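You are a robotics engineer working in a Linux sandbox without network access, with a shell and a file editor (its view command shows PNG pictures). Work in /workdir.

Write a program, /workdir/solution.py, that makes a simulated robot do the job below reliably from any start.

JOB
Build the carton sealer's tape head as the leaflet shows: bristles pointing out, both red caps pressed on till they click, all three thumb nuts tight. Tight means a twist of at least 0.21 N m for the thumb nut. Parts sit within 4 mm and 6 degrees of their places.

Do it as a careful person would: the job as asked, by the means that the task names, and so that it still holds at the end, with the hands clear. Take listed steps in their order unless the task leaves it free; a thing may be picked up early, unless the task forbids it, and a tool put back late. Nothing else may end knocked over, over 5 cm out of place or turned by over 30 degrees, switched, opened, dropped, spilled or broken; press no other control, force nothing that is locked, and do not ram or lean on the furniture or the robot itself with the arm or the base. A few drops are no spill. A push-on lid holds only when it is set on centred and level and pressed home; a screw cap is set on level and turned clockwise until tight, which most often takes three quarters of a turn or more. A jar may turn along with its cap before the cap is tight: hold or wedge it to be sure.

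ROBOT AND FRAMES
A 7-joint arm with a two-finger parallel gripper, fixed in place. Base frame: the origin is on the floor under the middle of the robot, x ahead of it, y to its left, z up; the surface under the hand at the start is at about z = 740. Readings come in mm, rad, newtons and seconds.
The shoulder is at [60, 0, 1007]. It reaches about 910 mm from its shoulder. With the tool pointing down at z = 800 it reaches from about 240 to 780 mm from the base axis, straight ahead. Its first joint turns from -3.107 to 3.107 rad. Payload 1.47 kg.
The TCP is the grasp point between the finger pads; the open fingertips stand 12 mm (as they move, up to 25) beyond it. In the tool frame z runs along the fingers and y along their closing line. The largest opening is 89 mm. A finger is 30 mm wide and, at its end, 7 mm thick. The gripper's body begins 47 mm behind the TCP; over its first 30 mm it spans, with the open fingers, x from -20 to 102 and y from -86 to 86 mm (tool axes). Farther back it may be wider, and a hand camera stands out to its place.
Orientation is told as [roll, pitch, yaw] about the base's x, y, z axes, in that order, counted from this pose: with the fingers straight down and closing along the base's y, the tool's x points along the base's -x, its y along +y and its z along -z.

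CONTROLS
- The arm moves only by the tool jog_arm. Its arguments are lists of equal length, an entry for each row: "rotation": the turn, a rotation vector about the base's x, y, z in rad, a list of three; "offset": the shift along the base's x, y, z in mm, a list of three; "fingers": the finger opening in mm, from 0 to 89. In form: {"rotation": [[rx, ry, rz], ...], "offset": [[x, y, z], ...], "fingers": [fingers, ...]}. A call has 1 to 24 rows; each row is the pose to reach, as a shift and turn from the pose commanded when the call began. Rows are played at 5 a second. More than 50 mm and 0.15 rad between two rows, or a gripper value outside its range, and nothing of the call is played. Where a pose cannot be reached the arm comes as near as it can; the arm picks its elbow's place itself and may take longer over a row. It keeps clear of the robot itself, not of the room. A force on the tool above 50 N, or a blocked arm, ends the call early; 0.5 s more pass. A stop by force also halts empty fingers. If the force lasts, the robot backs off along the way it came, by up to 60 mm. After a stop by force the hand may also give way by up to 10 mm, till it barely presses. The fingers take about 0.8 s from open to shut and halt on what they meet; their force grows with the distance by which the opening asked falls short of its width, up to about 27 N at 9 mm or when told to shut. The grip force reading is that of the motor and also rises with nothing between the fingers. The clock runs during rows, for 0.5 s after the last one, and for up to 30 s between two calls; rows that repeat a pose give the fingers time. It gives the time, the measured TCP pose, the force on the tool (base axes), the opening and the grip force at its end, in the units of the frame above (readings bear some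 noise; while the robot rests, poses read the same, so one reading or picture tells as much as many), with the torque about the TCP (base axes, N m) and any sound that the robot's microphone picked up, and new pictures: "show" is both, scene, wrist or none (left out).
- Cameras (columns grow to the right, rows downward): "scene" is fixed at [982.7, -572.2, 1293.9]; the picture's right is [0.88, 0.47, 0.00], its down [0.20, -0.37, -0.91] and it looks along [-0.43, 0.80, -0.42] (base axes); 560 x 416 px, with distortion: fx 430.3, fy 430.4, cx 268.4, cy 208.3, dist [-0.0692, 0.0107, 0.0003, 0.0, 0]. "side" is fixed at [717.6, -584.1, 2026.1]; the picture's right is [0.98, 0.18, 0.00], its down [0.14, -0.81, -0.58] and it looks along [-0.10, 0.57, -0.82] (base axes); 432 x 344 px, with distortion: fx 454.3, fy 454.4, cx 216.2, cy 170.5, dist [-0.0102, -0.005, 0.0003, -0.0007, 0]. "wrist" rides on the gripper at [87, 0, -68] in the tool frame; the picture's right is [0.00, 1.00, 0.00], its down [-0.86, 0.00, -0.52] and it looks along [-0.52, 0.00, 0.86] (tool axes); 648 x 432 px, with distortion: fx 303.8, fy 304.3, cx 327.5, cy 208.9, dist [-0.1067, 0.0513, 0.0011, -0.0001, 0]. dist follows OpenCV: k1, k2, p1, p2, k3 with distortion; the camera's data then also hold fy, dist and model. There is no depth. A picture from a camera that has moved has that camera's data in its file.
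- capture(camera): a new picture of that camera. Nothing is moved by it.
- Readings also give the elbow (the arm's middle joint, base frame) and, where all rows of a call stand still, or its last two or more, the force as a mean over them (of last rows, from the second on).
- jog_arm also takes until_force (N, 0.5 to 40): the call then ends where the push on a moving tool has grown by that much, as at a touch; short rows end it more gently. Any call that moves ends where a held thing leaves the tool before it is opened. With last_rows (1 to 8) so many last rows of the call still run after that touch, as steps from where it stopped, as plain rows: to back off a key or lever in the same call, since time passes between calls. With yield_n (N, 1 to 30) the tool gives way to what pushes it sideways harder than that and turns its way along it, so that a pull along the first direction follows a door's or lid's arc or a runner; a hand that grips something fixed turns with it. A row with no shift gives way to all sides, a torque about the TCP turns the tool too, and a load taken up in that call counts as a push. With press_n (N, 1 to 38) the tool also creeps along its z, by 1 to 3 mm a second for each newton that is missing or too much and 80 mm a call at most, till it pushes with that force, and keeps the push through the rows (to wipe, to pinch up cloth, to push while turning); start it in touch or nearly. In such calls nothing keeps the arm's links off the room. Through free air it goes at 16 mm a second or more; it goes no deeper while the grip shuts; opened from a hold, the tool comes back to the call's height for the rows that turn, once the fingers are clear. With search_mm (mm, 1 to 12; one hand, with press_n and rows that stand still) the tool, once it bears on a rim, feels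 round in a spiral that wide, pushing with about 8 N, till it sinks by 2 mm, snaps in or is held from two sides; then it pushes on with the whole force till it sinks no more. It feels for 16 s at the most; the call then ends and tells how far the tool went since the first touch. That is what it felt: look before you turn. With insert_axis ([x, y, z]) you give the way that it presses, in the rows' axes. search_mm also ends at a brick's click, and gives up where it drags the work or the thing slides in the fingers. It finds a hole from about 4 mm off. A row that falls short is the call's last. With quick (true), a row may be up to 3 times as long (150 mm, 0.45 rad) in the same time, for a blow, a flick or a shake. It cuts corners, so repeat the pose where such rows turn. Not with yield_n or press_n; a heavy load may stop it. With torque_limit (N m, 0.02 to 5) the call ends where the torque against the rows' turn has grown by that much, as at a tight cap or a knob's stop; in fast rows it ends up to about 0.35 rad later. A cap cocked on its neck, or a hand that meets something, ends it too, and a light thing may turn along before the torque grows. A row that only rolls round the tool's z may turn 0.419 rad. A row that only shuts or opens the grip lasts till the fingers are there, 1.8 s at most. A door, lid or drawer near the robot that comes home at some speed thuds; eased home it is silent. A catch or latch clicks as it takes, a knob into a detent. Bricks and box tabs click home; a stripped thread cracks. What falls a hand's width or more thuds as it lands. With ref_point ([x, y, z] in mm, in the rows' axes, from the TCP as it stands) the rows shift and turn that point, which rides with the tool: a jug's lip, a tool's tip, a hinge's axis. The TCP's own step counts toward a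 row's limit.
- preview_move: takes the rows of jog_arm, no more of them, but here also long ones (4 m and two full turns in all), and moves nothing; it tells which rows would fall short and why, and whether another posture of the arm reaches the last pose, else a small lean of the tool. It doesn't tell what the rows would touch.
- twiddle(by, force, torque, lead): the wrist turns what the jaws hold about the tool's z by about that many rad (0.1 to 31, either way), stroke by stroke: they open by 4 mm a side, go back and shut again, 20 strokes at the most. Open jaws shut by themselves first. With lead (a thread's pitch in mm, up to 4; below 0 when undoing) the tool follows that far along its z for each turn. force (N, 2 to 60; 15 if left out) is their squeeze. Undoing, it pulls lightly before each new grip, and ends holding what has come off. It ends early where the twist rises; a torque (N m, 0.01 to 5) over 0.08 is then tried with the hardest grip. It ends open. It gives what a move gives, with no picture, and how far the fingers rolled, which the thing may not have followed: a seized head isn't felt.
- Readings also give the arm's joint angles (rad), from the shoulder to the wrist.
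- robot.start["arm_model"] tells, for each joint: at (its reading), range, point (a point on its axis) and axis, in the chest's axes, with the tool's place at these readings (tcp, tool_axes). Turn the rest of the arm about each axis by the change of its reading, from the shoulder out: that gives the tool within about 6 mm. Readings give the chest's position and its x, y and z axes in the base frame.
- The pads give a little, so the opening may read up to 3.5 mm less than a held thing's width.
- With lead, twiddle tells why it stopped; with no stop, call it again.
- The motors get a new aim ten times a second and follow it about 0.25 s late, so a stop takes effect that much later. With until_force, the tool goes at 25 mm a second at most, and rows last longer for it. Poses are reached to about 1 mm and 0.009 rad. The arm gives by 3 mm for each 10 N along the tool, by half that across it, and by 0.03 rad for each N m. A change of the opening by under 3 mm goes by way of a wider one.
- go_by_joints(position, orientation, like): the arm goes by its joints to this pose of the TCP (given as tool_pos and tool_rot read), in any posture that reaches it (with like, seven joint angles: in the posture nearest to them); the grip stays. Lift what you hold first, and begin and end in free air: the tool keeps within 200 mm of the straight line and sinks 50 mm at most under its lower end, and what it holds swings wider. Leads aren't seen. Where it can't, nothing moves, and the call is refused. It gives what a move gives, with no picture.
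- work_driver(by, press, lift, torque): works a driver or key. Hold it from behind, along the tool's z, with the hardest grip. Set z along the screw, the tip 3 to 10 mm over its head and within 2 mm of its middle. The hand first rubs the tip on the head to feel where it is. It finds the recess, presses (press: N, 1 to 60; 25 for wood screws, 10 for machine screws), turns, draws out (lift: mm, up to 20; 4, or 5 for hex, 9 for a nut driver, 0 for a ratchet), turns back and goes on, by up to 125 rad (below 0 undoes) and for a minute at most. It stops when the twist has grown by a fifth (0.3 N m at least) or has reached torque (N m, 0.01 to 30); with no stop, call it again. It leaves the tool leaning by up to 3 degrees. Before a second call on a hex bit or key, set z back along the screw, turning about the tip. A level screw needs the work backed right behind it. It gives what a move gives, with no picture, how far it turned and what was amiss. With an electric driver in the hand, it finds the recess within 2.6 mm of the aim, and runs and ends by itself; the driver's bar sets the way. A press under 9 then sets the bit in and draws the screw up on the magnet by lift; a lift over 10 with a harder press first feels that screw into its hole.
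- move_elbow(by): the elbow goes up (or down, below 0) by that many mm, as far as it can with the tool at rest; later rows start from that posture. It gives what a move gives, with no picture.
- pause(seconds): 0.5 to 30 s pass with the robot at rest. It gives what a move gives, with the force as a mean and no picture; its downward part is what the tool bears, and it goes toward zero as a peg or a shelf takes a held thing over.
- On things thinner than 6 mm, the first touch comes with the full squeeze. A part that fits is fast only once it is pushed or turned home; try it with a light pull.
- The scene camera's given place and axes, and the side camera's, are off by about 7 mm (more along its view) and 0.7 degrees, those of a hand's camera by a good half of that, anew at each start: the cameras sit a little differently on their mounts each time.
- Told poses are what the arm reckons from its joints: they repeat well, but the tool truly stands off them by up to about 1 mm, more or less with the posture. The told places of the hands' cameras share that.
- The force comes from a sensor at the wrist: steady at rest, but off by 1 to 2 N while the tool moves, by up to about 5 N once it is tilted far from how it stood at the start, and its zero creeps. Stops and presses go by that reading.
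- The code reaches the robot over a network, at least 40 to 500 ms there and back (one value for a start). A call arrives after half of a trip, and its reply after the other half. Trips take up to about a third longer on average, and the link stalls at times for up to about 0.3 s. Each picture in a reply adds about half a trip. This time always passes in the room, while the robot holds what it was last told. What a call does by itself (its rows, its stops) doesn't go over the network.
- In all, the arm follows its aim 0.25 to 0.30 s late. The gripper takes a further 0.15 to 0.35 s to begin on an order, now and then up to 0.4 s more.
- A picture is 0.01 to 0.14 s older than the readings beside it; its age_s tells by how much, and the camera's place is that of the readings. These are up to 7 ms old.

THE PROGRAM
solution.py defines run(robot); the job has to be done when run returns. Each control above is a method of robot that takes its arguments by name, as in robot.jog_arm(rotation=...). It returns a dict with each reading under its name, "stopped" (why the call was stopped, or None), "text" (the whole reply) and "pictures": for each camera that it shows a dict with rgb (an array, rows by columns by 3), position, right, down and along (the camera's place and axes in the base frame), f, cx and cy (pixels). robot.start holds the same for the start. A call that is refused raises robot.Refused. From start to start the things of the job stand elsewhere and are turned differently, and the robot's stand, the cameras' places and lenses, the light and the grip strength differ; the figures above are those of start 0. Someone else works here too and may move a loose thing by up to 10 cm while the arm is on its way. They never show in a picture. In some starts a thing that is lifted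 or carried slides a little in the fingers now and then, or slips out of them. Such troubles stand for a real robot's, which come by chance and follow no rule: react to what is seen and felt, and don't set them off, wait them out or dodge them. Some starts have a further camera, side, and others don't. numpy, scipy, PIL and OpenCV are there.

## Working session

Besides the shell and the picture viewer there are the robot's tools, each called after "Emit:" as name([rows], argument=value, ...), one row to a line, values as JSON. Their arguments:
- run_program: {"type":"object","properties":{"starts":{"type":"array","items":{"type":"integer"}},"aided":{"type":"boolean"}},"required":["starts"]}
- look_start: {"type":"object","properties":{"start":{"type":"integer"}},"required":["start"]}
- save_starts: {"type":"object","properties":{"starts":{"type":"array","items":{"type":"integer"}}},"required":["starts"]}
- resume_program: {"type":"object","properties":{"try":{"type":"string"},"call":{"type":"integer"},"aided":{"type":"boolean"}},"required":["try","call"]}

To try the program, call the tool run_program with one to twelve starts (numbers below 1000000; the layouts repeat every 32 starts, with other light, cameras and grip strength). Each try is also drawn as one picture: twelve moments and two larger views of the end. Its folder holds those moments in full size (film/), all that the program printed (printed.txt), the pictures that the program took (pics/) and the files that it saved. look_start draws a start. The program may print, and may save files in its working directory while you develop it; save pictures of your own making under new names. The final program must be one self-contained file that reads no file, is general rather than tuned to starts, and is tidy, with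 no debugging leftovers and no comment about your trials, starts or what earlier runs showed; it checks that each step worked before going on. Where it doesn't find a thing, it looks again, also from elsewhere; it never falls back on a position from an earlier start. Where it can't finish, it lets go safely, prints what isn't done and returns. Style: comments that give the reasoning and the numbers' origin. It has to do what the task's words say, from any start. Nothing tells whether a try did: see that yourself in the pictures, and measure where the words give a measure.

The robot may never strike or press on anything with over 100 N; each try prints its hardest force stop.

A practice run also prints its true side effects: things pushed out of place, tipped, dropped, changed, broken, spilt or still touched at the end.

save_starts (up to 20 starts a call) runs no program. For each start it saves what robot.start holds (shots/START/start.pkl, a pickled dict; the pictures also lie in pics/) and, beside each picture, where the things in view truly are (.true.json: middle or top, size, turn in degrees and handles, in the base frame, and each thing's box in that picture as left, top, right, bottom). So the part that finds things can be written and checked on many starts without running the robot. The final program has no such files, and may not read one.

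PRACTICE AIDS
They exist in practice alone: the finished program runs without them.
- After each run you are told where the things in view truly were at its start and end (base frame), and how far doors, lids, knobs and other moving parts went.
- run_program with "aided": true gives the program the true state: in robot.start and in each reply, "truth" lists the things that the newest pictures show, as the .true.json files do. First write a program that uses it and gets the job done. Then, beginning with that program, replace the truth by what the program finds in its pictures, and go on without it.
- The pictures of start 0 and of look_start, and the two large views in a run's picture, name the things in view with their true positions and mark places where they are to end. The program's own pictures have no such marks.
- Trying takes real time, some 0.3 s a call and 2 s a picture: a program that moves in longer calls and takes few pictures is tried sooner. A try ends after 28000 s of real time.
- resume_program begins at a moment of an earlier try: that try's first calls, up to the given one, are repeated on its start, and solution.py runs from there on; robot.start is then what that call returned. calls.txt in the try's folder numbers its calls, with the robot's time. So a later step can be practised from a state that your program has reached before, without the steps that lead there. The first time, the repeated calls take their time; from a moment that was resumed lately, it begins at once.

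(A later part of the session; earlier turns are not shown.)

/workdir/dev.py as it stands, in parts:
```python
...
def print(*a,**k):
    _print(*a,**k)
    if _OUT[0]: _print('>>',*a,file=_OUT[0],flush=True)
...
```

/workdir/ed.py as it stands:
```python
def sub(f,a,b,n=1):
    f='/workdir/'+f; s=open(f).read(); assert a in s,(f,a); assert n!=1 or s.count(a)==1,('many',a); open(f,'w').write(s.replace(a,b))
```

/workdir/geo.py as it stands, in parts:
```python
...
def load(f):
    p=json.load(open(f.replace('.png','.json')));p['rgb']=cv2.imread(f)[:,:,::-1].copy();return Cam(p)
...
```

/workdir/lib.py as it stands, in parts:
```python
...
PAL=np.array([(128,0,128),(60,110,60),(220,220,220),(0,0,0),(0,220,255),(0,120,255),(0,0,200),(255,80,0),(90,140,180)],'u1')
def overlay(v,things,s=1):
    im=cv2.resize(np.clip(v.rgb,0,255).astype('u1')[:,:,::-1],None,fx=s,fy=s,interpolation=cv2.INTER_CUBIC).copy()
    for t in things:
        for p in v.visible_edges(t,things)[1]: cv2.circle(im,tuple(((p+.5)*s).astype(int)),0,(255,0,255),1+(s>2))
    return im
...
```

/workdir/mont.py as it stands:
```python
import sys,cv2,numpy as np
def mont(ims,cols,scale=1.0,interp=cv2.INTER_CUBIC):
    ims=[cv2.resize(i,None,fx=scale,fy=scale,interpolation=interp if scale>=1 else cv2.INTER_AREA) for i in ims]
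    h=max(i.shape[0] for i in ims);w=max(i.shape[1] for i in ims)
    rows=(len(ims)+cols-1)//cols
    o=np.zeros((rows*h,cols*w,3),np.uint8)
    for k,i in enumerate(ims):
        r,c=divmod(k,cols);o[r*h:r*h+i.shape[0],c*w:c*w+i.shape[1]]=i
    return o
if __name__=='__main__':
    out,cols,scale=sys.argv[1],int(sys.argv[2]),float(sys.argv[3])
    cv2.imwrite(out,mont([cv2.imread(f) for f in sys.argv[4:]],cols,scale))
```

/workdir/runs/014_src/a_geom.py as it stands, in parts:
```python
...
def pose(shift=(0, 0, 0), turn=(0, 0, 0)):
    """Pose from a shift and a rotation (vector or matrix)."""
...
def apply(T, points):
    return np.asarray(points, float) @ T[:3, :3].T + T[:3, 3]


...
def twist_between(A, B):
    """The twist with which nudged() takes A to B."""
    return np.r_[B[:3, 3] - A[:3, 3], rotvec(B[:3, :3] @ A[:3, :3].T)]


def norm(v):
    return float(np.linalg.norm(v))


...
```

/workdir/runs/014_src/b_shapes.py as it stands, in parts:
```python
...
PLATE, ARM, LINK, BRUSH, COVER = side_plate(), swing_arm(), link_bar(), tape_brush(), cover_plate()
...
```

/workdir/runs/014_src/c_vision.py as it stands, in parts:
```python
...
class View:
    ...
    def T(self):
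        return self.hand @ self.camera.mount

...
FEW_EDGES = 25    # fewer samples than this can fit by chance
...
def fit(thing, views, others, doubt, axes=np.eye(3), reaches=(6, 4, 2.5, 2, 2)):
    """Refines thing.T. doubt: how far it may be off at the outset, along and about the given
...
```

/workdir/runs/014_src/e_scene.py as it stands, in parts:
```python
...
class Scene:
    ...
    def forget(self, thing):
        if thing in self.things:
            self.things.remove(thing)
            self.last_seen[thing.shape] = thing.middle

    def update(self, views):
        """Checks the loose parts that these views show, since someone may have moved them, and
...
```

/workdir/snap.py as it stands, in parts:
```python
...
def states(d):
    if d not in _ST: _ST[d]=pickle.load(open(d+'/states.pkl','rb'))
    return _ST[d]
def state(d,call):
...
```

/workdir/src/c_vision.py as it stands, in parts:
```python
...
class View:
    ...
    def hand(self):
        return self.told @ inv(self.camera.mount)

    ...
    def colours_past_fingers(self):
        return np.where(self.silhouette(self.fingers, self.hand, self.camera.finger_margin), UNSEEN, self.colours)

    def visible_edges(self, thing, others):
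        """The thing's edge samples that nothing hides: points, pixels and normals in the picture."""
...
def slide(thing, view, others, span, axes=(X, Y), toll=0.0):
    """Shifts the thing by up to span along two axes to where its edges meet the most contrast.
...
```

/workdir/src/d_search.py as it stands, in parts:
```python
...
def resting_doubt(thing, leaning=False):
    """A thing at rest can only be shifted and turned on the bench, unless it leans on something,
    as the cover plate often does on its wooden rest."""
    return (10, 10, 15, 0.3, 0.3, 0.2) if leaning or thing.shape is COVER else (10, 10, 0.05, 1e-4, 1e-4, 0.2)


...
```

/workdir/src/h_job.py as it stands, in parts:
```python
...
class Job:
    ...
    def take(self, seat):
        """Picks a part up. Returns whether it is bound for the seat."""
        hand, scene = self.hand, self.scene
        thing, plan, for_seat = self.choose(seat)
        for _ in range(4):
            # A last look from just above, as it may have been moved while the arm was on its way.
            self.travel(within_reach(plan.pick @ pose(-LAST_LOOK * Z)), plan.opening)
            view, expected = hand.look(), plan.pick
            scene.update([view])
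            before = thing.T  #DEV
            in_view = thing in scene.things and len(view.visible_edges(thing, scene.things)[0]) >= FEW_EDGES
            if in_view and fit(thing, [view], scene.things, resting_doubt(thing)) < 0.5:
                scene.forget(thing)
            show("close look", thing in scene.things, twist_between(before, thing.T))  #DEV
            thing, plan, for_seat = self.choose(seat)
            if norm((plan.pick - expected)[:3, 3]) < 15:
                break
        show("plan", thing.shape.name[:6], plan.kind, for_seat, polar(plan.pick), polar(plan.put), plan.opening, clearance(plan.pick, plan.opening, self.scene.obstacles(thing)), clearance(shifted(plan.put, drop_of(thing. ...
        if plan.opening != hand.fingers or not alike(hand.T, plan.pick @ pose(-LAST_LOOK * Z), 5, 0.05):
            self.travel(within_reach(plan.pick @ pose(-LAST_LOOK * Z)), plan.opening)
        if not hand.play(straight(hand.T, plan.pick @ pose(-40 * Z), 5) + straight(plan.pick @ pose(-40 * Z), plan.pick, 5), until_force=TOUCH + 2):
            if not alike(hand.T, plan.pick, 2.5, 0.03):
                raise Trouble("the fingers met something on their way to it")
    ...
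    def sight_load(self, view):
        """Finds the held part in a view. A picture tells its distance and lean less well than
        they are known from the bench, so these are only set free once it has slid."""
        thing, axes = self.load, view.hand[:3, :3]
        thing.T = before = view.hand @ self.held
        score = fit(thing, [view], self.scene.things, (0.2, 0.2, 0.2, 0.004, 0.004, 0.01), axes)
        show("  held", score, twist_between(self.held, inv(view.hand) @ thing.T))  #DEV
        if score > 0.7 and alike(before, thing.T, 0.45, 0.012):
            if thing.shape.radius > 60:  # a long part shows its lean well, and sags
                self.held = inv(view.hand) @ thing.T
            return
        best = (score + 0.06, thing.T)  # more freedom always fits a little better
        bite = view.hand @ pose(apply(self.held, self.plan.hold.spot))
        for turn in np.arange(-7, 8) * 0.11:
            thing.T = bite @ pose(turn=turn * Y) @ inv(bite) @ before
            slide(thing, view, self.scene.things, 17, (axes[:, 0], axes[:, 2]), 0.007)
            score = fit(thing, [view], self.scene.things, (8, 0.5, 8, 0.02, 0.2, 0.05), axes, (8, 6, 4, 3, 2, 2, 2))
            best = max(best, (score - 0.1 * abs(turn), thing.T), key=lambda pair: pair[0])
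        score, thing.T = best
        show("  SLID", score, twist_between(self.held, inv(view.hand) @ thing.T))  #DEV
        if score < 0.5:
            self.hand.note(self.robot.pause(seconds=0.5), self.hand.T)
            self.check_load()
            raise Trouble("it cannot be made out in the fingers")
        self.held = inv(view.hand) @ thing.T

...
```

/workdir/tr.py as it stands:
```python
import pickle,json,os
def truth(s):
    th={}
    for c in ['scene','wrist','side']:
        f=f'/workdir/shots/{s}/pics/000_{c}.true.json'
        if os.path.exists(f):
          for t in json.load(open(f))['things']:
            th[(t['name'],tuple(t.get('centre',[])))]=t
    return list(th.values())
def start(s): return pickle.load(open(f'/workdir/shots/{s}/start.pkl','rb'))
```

View /tmp/a.png

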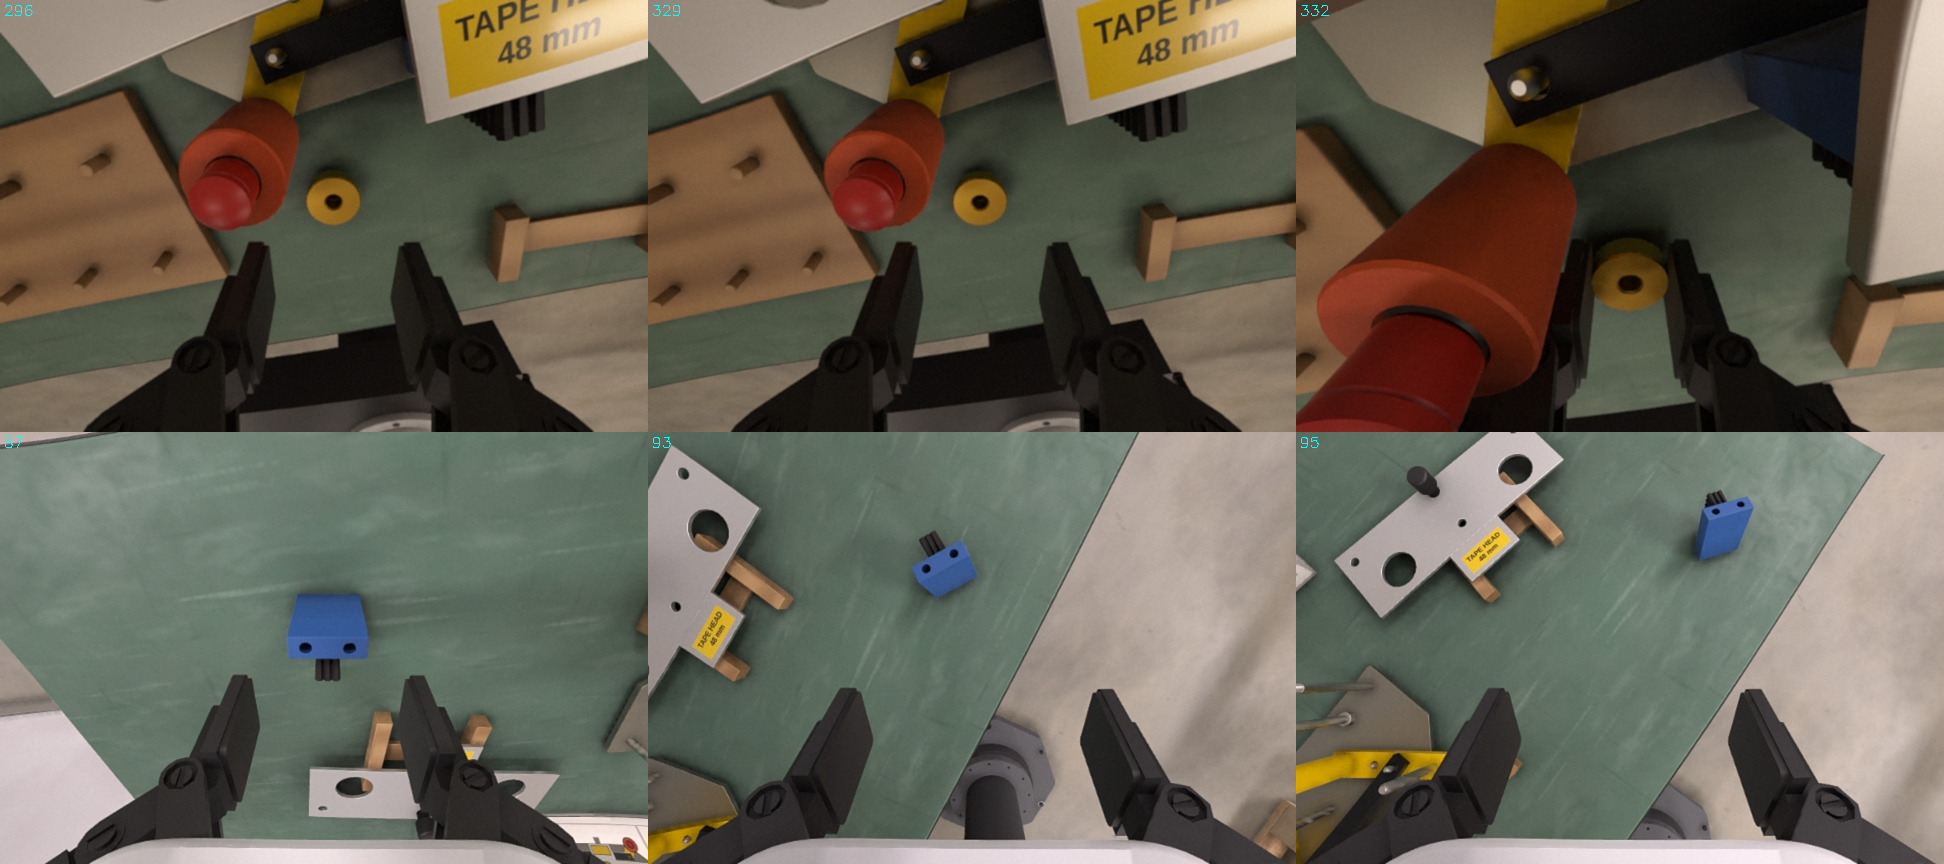

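```bash
cd /workdir && export OMP_NUM_THREADS=1 && cat lib.py | head -20; cat dev.py; cat > /tmp/t2.py <<'E'
import sys;sys.path.insert(0,'/workdir')
from snap import *
np.set_printoptions(precision=3,suppress=True,linewidth=200)
j,V=state('runs/014_start50',308);view=V[308];thing=j.load;before=view.hand@j.held;axes=view.hand[:3,:3]
bite = view.hand @ pose(apply(j.held, j.plan.hold.spot))
own=before@pose(j.plan.hold.spot)
for name,F,ax in(('Y',bite,Y),('Z',own,Z),('X',bite,X)):
  for turn in np.arange(-3,4)*0.07:
    thing.T=F@pose(turn=turn*ax)@inv(F)@before
    slide(thing, view, j.scene.things, 17, (axes[:, 0], axes[:, 2]), 0.007)
    s=fit(thing,[view],j.scene.things,(8,0.5,8,0.02,0.2,0.05),axes,(8,6,4,3,2,2,2))
    tw=twist_between(j.held@pose(j.plan.hold.spot),inv(view.hand)@thing.T@pose(j.plan.hold.spot))
    s2=fit(thing,[view],j.scene.things,(8,3,8,0.1,0.2,0.1),axes,(20,15,10,8,6,4,3,2,2,2))
    print(name,round(turn,2),round(s,2),tw,round(s2,2),twist_between(j.held@pose(j.plan.hold.spot),inv(view.hand)@thing.T@pose(j.plan.hold.spot)))
E
python3 /tmp/t2.py; grep -h -B12 SLID runs/01[134]*/log.txt | grep -E "SLID|plan " | awk '/plan/{n=$3} /SLID/{print n,$0}' | sort | cut -c1-100
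```

```text
import glob,json,pickle,sys,time,os
for _f in sorted(glob.glob('/workdir/'+os.environ.get('SRC','src')+'/[a-y]_*.py')): exec(compile(open(_f).read(),_f,'exec'))
from mont import mont
from tr import truth
np.set_printoptions(precision=2,suppress=True,linewidth=170)
def pic(f):
    p=json.load(open(f.replace('.png','.json')));p['rgb']=cv2.imread(f)[:,:,::-1].copy();return p
PAL=np.array([(128,0,128),(60,110,60),(220,220,220),(0,0,0),(0,220,255),(0,120,255),(0,0,200),(255,80,0),(90,140,180)],'u1')
def overlay(v,things,s=1):
    im=cv2.resize(np.clip(v.rgb,0,255).astype('u1')[:,:,::-1],None,fx=s,fy=s,interpolation=cv2.INTER_CUBIC).copy()
    for t in things:
        for p in v.visible_edges(t,things)[1]: cv2.circle(im,tuple(((p+.5)*s).astype(int)),0,(255,0,255),1+(s>2))
    return im
TN={'tape head side plate':PLATE,'black spacer':SPACER,'white guide roller':GUIDE,'knurled brass roller':BRASS,'yellow swing arm':ARM,'orange rubber roller':RUBBER,'black link bar':LINK,'blue tape brush':BRUSH,'cover plate':COVER,'red retaining cap':CAP}
def overlay2(v,t,things,s=4,pad=25,gain=1.5):
    P,px,n=v.visible_edges(t,things);off,sl=v.find_edges(px,n,2) if len(px) else ([],[])
    q=v.project(apply(t.T,t.shape.hull));lo=np.maximum(q.min(0)-pad,0).astype(int);hi=(q.max(0)+pad).astype(int)
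    im=cv2.resize(np.clip(v.rgb[lo[1]:hi[1],lo[0]:hi[0]]*gain,0,255).astype('u1')[:,:,::-1],None,fx=s,fy=s,interpolation=cv2.INTER_CUBIC).copy()
    for p,o,k in zip(px,off,sl): cv2.circle(im,tuple(((p-lo+.5)*s).astype(int)),1,(0,255,0) if k>3 and abs(o)<1 else (0,0,255) if k>3 else (0,255,255),-1)
    return im


# ---- development harness
import pickle as _pk, time as _tm, traceback as _tb
def show(*a):
    def f(x):
        if isinstance(x,(float,np.floating)): return f'{x:.2f}'
        if isinstance(x,np.ndarray):
            return '['+' '.join([f'{v:.1f}' if abs(v)>0 else '0' for v in x[:3]]+[f'{1e3*v:.0f}' for v in x[3:]])+']'
        return str(x)
    _print(f'{_N[0]:3d}',*map(f,a),file=_OUT[0],flush=True)
import builtins as _b
_print=_b.print;_OUT=[None]
def print(*a,**k):
    _print(*a,**k)
    if _OUT[0]: _print('>>',*a,file=_OUT[0],flush=True)
_N=[0]
class _Log:
    def __init__(s,r): s._r=r; s.start=r.start; s.Refused=r.Refused; s.L=[('start',{},s.strip(r.start))]
    def strip(s,o): return {k:({c:{a:b for a,b in p.items() if a!='rgb'} for c,p in v.items()} if k=='pictures' else v) for k,v in o.items()}
    def __getattr__(s,n):
        def call(**k):
            _N[0]+=1
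            try: o=getattr(s._r,n)(**k)
            except s._r.Refused as e:
                s.L.append((n,k,str(e)));show('REFUSED',n,e);raise
            s.L.append((n,k,s.strip(o)))
            for key in o:
                if 'sound' in key or 'heard' in key: show('SOUND',key,o[key])
            return o
        return call
def dump(j):
    S=j.scene;ix=lambda t:S.things.index(t) if t in S.things else None
    return dict(things=[(t.shape.name,t.T.copy(),t.mounted) for t in S.things],fallen=[s.name for s in S.fallen],maps=np.packbits([S.top,S.mat,S.wood]),
        plate=ix(j.plate),arms=[ix(a) for a in j.arms],load=ix(j.load),held=j.held,plan=j.plan and (tuple(j.plan.hold),j.plan.upright,j.plan.pick,j.plan.put,j.plan.goal,j.plan.opening),cam=dict(j.hand.camera.__dict__),T=j.hand.T,opening=j.hand.opening)
_J=[];_ST={}
if not hasattr(Job,'_dev'):
    Job._dev=True;_oi=Job.__init__;_ol=Hand.look
    def _init(s,r): _oi(s,r);_J.append(s)
    def _look(s): v=_ol(s);_ST[_N[0]]=dump(_J[-1]);return v
    Job.__init__=_init;Hand.look=_look
_run=run
def run(robot):
    r=_Log(robot);_OUT[0]=open('log.txt','w')
    try: _run(r)
    except Exception: print(_tb.format_exc()[-700:])
    print('calls',len(r.L),'time',[l[2]['time'] for l in r.L if isinstance(l[2],dict) and 'time' in l[2]][-1],'cpu',round(_tm.process_time()))
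    _pk.dump(r.L,open('log.pkl','wb'));_pk.dump(_ST,open('states.pkl','wb'))
Y -0.21 0.39 [ 5.372 -0.695  4.057  0.009 -0.127 -0.002] 0.99 [-0.788  0.156  1.822  0.042  0.007 -0.066]
Y -0.14 0.36 [ 4.631 -0.384  4.238  0.013 -0.112 -0.009] 0.99 [-0.788  0.156  1.822  0.042  0.007 -0.066]
Y -0.07 0.38 [ 3.877  0.887  4.633  0.065 -0.073  0.006] 0.99 [-0.788  0.156  1.821  0.042  0.007 -0.066]
Y 0.0 0.34 [ 2.802  1.019  5.847  0.056 -0.068  0.002] 0.99 [-0.788  0.156  1.821  0.042  0.007 -0.066]
Y 0.07 0.2 [-6.99   0.697  9.816  0.016  0.058 -0.015] 0.99 [-0.79   0.155  1.824  0.042  0.007 -0.066]
Y 0.14 0.23 [-6.272  0.478  5.491  0.017  0.158 -0.017] 0.25 [-6.645 -0.233  5.619  0.006  0.178 -0.03 ]
Y 0.21 0.18 [-5.592  0.481  5.183  0.007  0.204 -0.008] 0.27 [-6.186  0.244  5.372  0.011  0.17  -0.026]
Z -0.21 0.24 [ 0.1    0.234  1.169 -0.042 -0.015  0.217] 0.24 [-0.484  0.085  1.687 -0.038 -0.025  0.249]
Z -0.14 0.28 [-0.944  0.141  2.009 -0.012 -0.003  0.147] 0.22 [ 2.086  0.388 -0.288  0.02  -0.065  0.177]
Z -0.07 0.2 [2.229 0.463 7.126 0.004 0.016 0.059] 0.22 [-0.91   0.26   1.773  0.056  0.085  0.039]
Z 0.0 0.34 [ 2.802  1.019  5.847  0.056 -0.068  0.002] 0.99 [-0.788  0.156  1.821  0.042  0.007 -0.066]
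Z 0.07 0.99 [-0.801  0.155  1.842  0.042  0.007 -0.066] 0.99 [-0.788  0.156  1.821  0.042  0.007 -0.066]
Z 0.14 0.25 [-8.128 -0.073  7.209  0.035 -0.054 -0.115] 0.42 [-3.914 -0.22   5.608  0.049 -0.066 -0.078]
Z 0.21 0.22 [-2.678 -0.037  3.648  0.064 -0.001 -0.196] 0.25 [-1.29   0.06   2.405  0.067 -0.028 -0.178]
X -0.21 0.22 [ 1.545  0.2    0.088 -0.195 -0.001 -0.003] 0.21 [ 0.125 -0.244  1.054 -0.203  0.029 -0.036]
X -0.14 0.22 [ 1.183  0.146  0.372 -0.132 -0.01  -0.012] 0.25 [ 0.387  0.283  0.961 -0.136 -0.052 -0.032]
X -0.07 0.23 [-0.364 -0.162  1.431 -0.069  0.011  0.003] 0.19 [-2.96   0.092  3.481 -0.076  0.038 -0.018]
X 0.0 0.34 [ 2.802  1.019  5.847  0.056 -0.068  0.002] 0.99 [-0.788  0.156  1.821  0.042  0.007 -0.066]
X 0.07 0.56 [ 2.627  0.268 -0.784  0.099 -0.029 -0.015] 0.99 [-0.788  0.157  1.82   0.042  0.007 -0.066]
X 0.14 0.52 [ 1.98   0.23  -2.588  0.112 -0.014 -0.023] 0.99 [-0.787  0.157  1.819  0.042  0.007 -0.066]
X 0.21 0.35 [  3.74    0.17  -12.564   0.216   0.011   0.   ] 0.52 [ 1.717  0.519 -3.529  0.121 -0.01  -0.026]
False 281   SLID 0.99 [-11.4 0.2 4.2 -9 -240 -15]
False 307   SLID 1.00 [-9.4 0.7 5.6 -19 -233 -6]
False 324   SLID 0.89 [-1.0 -0.1 -0.7 -1 -187 2]
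False 628   SLID 0.84 [-1.8 0.1 0.5 1 96 15]
False 640   SLID 0.84 [-0.3 -0.2 1.4 -3 79 17]
True  51   SLID 0.92 [0.6 -0.1 0.3 -2 19 27]
True  59   SLID 0.91 [-0.8 -0.7 18.0 9 -5 -2]
True  72   SLID 0.86 [2.2 -0.4 -3.4 12 14 5]
True  81   SLID 0.79 [-34.0 0.0 -14.8 3 -766 -1]
True  82   SLID 0.72 [0.1 0.0 0.1 0 0 1]
True  82   SLID 0.75 [-0.0 -0.0 0.1 1 2 0]
True  84   SLID 0.74 [-0.0 -0.0 0.0 0 0 1]
True  84   SLID 1.01 [1.2 0.1 1.5 -2 54 -8]
True  85   SLID 0.74 [0.0 0.0 0.1 -0 3 -1]
True  85   SLID 0.87 [-0.9 -0.1 0.1 0 -20 -33]
True 1038   SLID 1.03 [-0.3 0.2 -0.8 -14 -6 4]
True 1064   SLID 1.03 [-0.3 0.1 -0.4 -5 -9 3]
True 1100   SLID 1.04 [-0.5 0.2 -1.0 -15 -16 5]
True 1169   SLID 0.97 [-1.2 -0.5 1.6 32 6 12]
True 1177   SLID 0.98 [-0.4 0.3 -1.2 -21 -10 4]
True 1182   SLID 1.05 [-0.4 0.1 -0.5 -8 -14 3]
True 1195   SLID 1.05 [-0.2 0.1 -0.4 -6 -10 1]
True 1200   SLID 1.04 [-0.6 0.1 -0.7 -10 -19 7]
True 1228   SLID 1.03 [-0.2 0.2 -0.6 -10 -6 2]
True 1236   SLID 1.05 [-0.4 0.2 -0.8 -12 -13 4]
True 124   SLID 0.97 [-0.2 0.3 8.9 -6 -1 -0]
True 1256   SLID 1.05 [-0.6 0.1 -0.6 -8 -13 8]
True 144   SLID 0.97 [-0.9 0.1 1.8 5 -23 1]
True 205   SLID 0.98 [0.3 0.0 4.8 5 5 -0]
True 221   SLID 0.96 [-1.8 0.2 2.6 -3 -20 -1]
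True 251   SLID 0.98 [-0.4 -0.2 2.9 3 1 0]
True 292   SLID 1.01 [-1.4 0.2 1.3 -3 -56 3]
True 360   SLID 0.84 [1.5 -0.2 -1.2 6 -4 0]
True 827   SLID 0.68 [0.4 -0.1 0.2 7 33 4]
True 829   SLID 0.97 [-0.1 0.5 -2.1 -40 2 1]
True 831   SLID 0.96 [-0.0 0.4 -1.3 -23 1 1]
True 833   SLID 0.97 [-0.1 0.6 -2.0 -34 -2 1]
True 837   SLID 0.97 [-0.4 -0.3 -2.4 18 -25 -1]
True 845   SLID 1.02 [-0.5 -0.2 0.1 7 -5 7]
True 849   SLID 1.02 [-0.4 0.2 -0.5 -8 -4 4]
True 905   SLID 0.96 [0.0 0.4 -1.6 -26 -2 -1]
True 913   SLID 1.03 [0.1 0.1 -0.4 -8 -0 -3]
True 987   SLID 1.03 [-0.2 0.2 -0.6 -10 -2 2]
black 270   SLID 0.91 [-0.5 0.2 2.8 -2 6 0]
black 274   SLID 0.92 [-0.7 0.1 2.6 0 3 0]
black 297   SLID 0.84 [0.4 -0.4 6.3 8 5 -0]
cover 266   SLID 0.97 [-1.8 0.6 2.3 -29 1 -38]
cover 285   SLID 0.67 [-2.9 -0.5 1.7 16 9 42]
cover 287   SLID 0.98 [0.7 -0.1 -0.8 9 6 8]
cover 308   SLID 0.37 [2.5 -0.6 4.3 16 -97 -17]
cover 338   SLID 0.98 [-2.0 0.5 3.1 -27 9 -30]
link  77   SLID 0.82 [1.4 0.1 2.9 3 56 -3]
link 266   SLID 0.81 [3.0 -0.4 4.7 -2 102 3]
orange 123   SLID 0.88 [0.1 0.1 3.7 -1 -5 -0]
```

```bash
cd /workdir && export OMP_NUM_THREADS=1 && cat > /tmp/e1.py <<'E'
import sys;sys.path.insert(0,'/workdir')
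from ed import sub
sub('src/h_job.py','''        for turn in np.arange(-7, 8) * 0.11:
            thing.T = bite @ pose(turn=turn * Y) @ inv(bite) @ before
            slide(thing, view, self.scene.things, 17, (axes[:, 0], axes[:, 2]), 0.007)
            score = fit(thing, [view], self.scene.things, (8, 0.5, 8, 0.02, 0.2, 0.05), axes, (8, 6, 4, 3, 2, 2, 2))
            best = max(best, (score - 0.1 * abs(turn), thing.T), key=lambda pair: pair[0])
''','''        # It can swing between the pads, and turn about a round hub or knob by which it is held.
        turns = [0.11 * step * Y for step in range(-7, 8)]
        turns += [0.05 * step * self.held[:3, 2] for step in range(-5, 6) if step and thing.shape in (ARM, COVER)]
        reaches = (20, 14) * (thing.shape is COVER) + (8, 6, 4, 3, 2, 2, 2)
        for turn in turns:
            thing.T = bite @ pose(turn=turn) @ inv(bite) @ before
            slide(thing, view, self.scene.things, 17, (axes[:, 0], axes[:, 2]), 0.007)
            score = fit(thing, [view], self.scene.things, (8, 0.5, 8, 0.02, 0.2, 0.05), axes, reaches)
            best = max(best, (score - 0.1 * norm(turn), thing.T), key=lambda pair: pair[0])
''')
sub('src/h_job.py','''            scene.update([view])
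            before = thing.T  #DEV
            in_view = thing in scene.things and len(view.visible_edges(thing, scene.things)[0]) >= FEW_EDGES
            if in_view and fit(thing, [view], scene.things, resting_doubt(thing)) < 0.5:
                scene.forget(thing)
''','''            before = thing.T  #DEV
            in_view = len(view.visible_edges(thing, scene.things)[0]) >= FEW_EDGES
            if in_view and fit(thing, [view], scene.things, resting_doubt(thing)) < 0.5:
                scene.forget(thing)
            scene.update([view])
''')
E
python3 /tmp/e1.py; cat > t_slid.py <<'E'
"""t_slid.py rundirs: sight_load on all pictures where the log says SLID"""
from snap import *
import re,lib
lib._OUT[0]=sys.stdout
for d in sys.argv[1:]:
    for l in open(d+'/log.txt'):
        if 'SLID' in l:
            c=int(l.split()[0]);j,V=state(d,c)
            if j.load.shape not in (ARM,COVER): continue
            print(d,j.load.shape.name,l.rstrip());t=time.time()
            try: j.sight_load(V[c])
            except AttributeError: print('   not made out')
            print('   %.1fs'%(time.time()-t))
E
ls src; grep -n "dev" replay.py build.py; python3 t_slid.py runs/014_start* runs/013_start15 2>&1 | grep -v held | head -70
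```

```text
a_geom.py
b_shapes.py
c_vision.py
d_search.py
e_scene.py
f_hand.py
g_plan.py
h_job.py
z_run.py
replay.py:20:exec(open('/workdir/'+os.environ.get('SRC','src')+'/z_run.py').read(),lib.__dict__);os.environ.get('RUN') and exec(open(os.environ['RUN']).read(),lib.__dict__);exec(open('/workdir/dev.py').read(),lib.__dict__)
build.py:6:    src+=open('/workdir/dev.py').read()
runs/014_start49 cover plate 266   SLID 0.97 [-1.8 0.6 2.3 -29 1 -38]
  0   SLID 0.97 [-1.8 0.6 2.3 -29 1 -38]
   3.3s
runs/014_start50 cover plate 308   SLID 0.37 [2.5 -0.6 4.3 16 -97 -17]
  0   SLID 0.99 [2.5 -0.7 3.8 42 7 -66]
   3.1s
runs/014_start50 cover plate 338   SLID 0.98 [-2.0 0.5 3.1 -27 9 -30]
  0   SLID 0.98 [-2.0 0.5 3.1 -27 9 -30]
   3.0s
runs/014_start54 cover plate 285   SLID 0.67 [-2.9 -0.5 1.7 16 9 42]
  0   SLID 0.97 [-2.2 -0.5 0.9 25 14 50]
   3.0s
runs/014_start54 cover plate 287   SLID 0.98 [0.7 -0.1 -0.8 9 6 8]
  0   SLID 0.98 [0.7 -0.1 -0.8 9 6 8]
   3.4s
```

```bash
cd /workdir && export OMP_NUM_THREADS=1; grep -n -E "orange" runs/014_start53/log.txt | head; cat t_stock.py; python3 - <<'E'
from tr import truth
for t in truth(53%32):
    if 'orange' in t['name']: print(t)
E
grep -h "found: \[(" runs/01[34]_start*/log.txt | python3 -c "
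import sys,re,collections
R=collections.defaultdict(list)
for l in sys.stdin:
    c=int(l.split()[0])
    for t in eval(l.split('found:')[1]): R[t[0]].append((t[-1],c>45))
for k,v in R.items(): print(k,sorted(v)[:9])
"
```

```text
8: 34   found: [('red cap', 587, 104, 748, 0.0, 0.95), ('red cap', 676, 41, 748, 0.0, 0.94), ('orange ', 353, -148, 765, 0.0, 0.89), ('orange ', 404, -88, 765, 0.0, 0.87)]
13: 36   gone: orange roller [406.0 -88.0 765.0] 0.42
14: 36   found: [('orange ', 407, -89, 758, 1.57, 0.58)]
91:123   gone: orange roller [406.0 -88.0 758.0] 0.30
93:123   found: [('orange ', 404, -88, 765, 0.0, 0.66)]
118:140 == orange roller 349
121:144 plan orange 0 True [-0.2 354.9 789.8 -0 -0 1047] [-0.1 402.9 806.3 0 0 -524] 54 15.24 15.35
140:157 == orange roller 398
143:159 plan orange 0 True [-0.5 327.9 789.8 0 0 262] [-0.5 468.8 805.4 -0 -0 1047] 54 15.26 14.72
"""t_stock.py rundir... : take_stock on the recorded pictures"""
from snap import *
for d in sys.argv[1:]:
    ks=sorted(states(d));j,V=state(d,ks[0]);L=V.L;j.scene=Scene();cam=j.hand.camera;cam.error=pose();it=iter(ks);t0=time.time();lib._OUT[0]=open('/dev/null','w');used=[]
    def told(k): o=[l[2] for l in L[:k+1] if isinstance(l[2],dict) and 'tool_pos' in l[2]][-1];return pose(o['tool_pos'],Rotation.from_euler('xyz',o['tool_rot']).as_matrix()@TOOL_DOWN)
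    j.hand.mounts=[inv(told(0))@V[0].told];cam.learn_mount(j.hand.mounts)
    def vf(poses):
        out=[]
        for _ in poses: k=next(it);used.append(k);out.append(V[k]);j.hand.mounts.append(inv(told(k))@out[-1].told)
        return out
    j.views_from=vf;j.untwist=lambda T:None
    try: j.take_stock()
    except Exception as e: print(d,repr(e));continue
    tr=truth(int(d.split('start')[1])%32);th=[t for t in j.scene.things if t is not j.plate]
    err=[(round(min([norm(t.middle-u['centre']) for u in tr if TN[u['name']] is t.shape]),1),t.shape.name[:6]) for t in th if t.shape in TN.values()]
    print(d[5:],len(used),f'{time.time()-t0:.0f}s','mount',cam.mount[:3,3],'missing',[s.name for s in j.scene.missing(sum(INVENTORY,[]))],'low',sorted((round(float(t.rating),2),t.shape.name[:6]) for t in th if t.shape not in FIXTURES)[:2],'err',sorted(err)[-2:],flush=True)
{'name': 'orange rubber roller', 'centre': [353.0, -148.0, 765.0], 'size': [36.0, 36.0, 50.0], 'yaw': -150.0, 'tilt': 0, 'foot_top_z': [740.0, 790.0], 'box': [240, 121, 251, 137]}
{'name': 'orange rubber roller', 'centre': [405.0, -88.0, 765.0], 'size': [36.0, 36.0, 50.0], 'yaw': 180.0, 'tilt': 0, 'foot_top_z': [740.0, 790.0], 'box': [219, 129, 230, 146]}
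leaflet [(0.8, False), (0.82, False), (0.84, False), (0.85, False), (0.86, False), (0.86, False), (0.87, False), (0.87, True), (0.88, False)]
bin [(0.7, False), (0.71, False), (0.71, False), (0.71, False), (0.73, False), (0.73, False), (0.73, False), (0.75, False), (0.75, False)]
cover p [(0.89, False), (0.92, False), (0.93, False), (0.93, False), (0.94, False), (0.94, False), (0.94, False), (0.94, True), (0.94, True)]
peg boa [(0.73, False), (0.75, False), (0.78, False), (0.8, False), (0.8, False), (0.8, False), (0.81, False), (0.81, False), (0.82, False)]
swing a [(0.59, True), (0.59, True), (0.59, True), (0.61, True), (0.66, True), (0.69, True), (0.69, True), (0.72, True), (0.82, False)]
tape br [(0.73, False), (0.75, False), (0.76, False), (0.76, False), (0.8, False), (0.8, True), (0.81, False), (0.82, False), (0.82, False)]
link ba [(0.74, False), (0.79, False), (0.8, False), (0.81, False), (0.82, True), (0.83, False), (0.83, False), (0.84, False), (0.84, False)]
red cap [(0.81, False), (0.81, True), (0.84, False), (0.86, False), (0.87, False), (0.9, False), (0.9, False), (0.9, False), (0.91, False)]
orange  [(0.58, False), (0.66, True), (0.77, False), (0.8, False), (0.82, True), (0.85, False), (0.85, False), (0.86, False), (0.86, False)]
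thumb n [(0.85, False), (0.85, False), (0.87, False), (0.87, False), (0.87, False), (0.87, False), (0.88, False), (0.88, False), (0.89, False)]
brass r [(0.73, True), (0.8, False), (0.86, False), (0.87, False), (0.87, True), (0.88, False), (0.9, False), (0.9, False), (0.91, False)]
white r [(0.58, False), (0.58, True), (0.58, True), (0.59, False), (0.59, True), (0.59, True), (0.6, False), (0.62, True), (0.63, True)]
black s [(0.75, False), (0.75, True), (0.78, False), (0.78, False), (0.78, True), (0.79, False), (0.79, False), (0.79, True), (0.79, True)]
```

```bash
cd /workdir && export OMP_NUM_THREADS=1 && cat > /tmp/t3.py <<'E'
import sys;sys.path.insert(0,'/workdir')
from snap import *
j,V=state('runs/014_start53',36);O=[]
for c in (36,):
    v=V[c];O+=[overlay(v,j.scene.things),PAL[v.colours_past_fingers()]]
cv2.imwrite('/tmp/a.png',mont(O,2))
E
python3 /tmp/t3.py; grep -H "gone" runs/014_start*/log.txt | cut -c6-
```

```text
014_start53/log.txt: 36   gone: orange roller [406.0 -88.0 765.0] 0.42
014_start53/log.txt: 97   gone: tape brush [402.0 -529.0 770.0] -0.01
014_start53/log.txt:123   gone: orange roller [406.0 -88.0 758.0] 0.30
014_start59/log.txt:364   gone: white roller [714.0 -360.0 751.0] 0.00
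014_start60/log.txt:131   gone: white roller [344.0 238.0 751.0] 0.50
014_start61/log.txt: 96   gone: orange roller [630.0 469.0 765.0] 0.00
```

View /tmp/a.png

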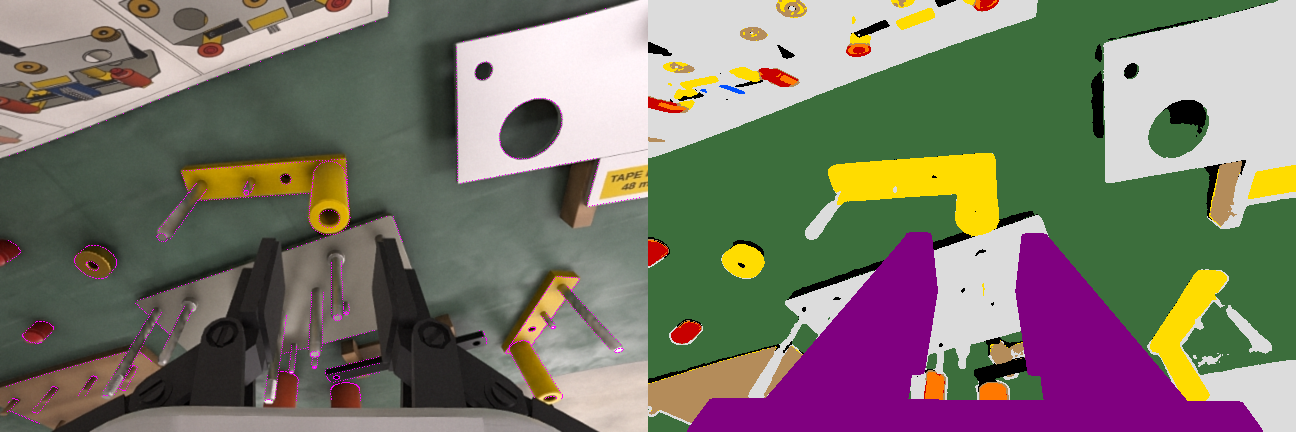

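```bash
cd /workdir && export OMP_NUM_THREADS=1 && python3 - <<'E'
from snap import *
d='runs/014_start50';ks=sorted(states(d));j,V=state(d,ks[14])
cv2.imwrite('/tmp/a.png',mont([overlay(V[k],j.scene.things) for k in ks[:4]]+[overlay(V[301],[]),overlay(V[ks[9]],j.scene.things)],3))
E
```

```text
(no output)
```

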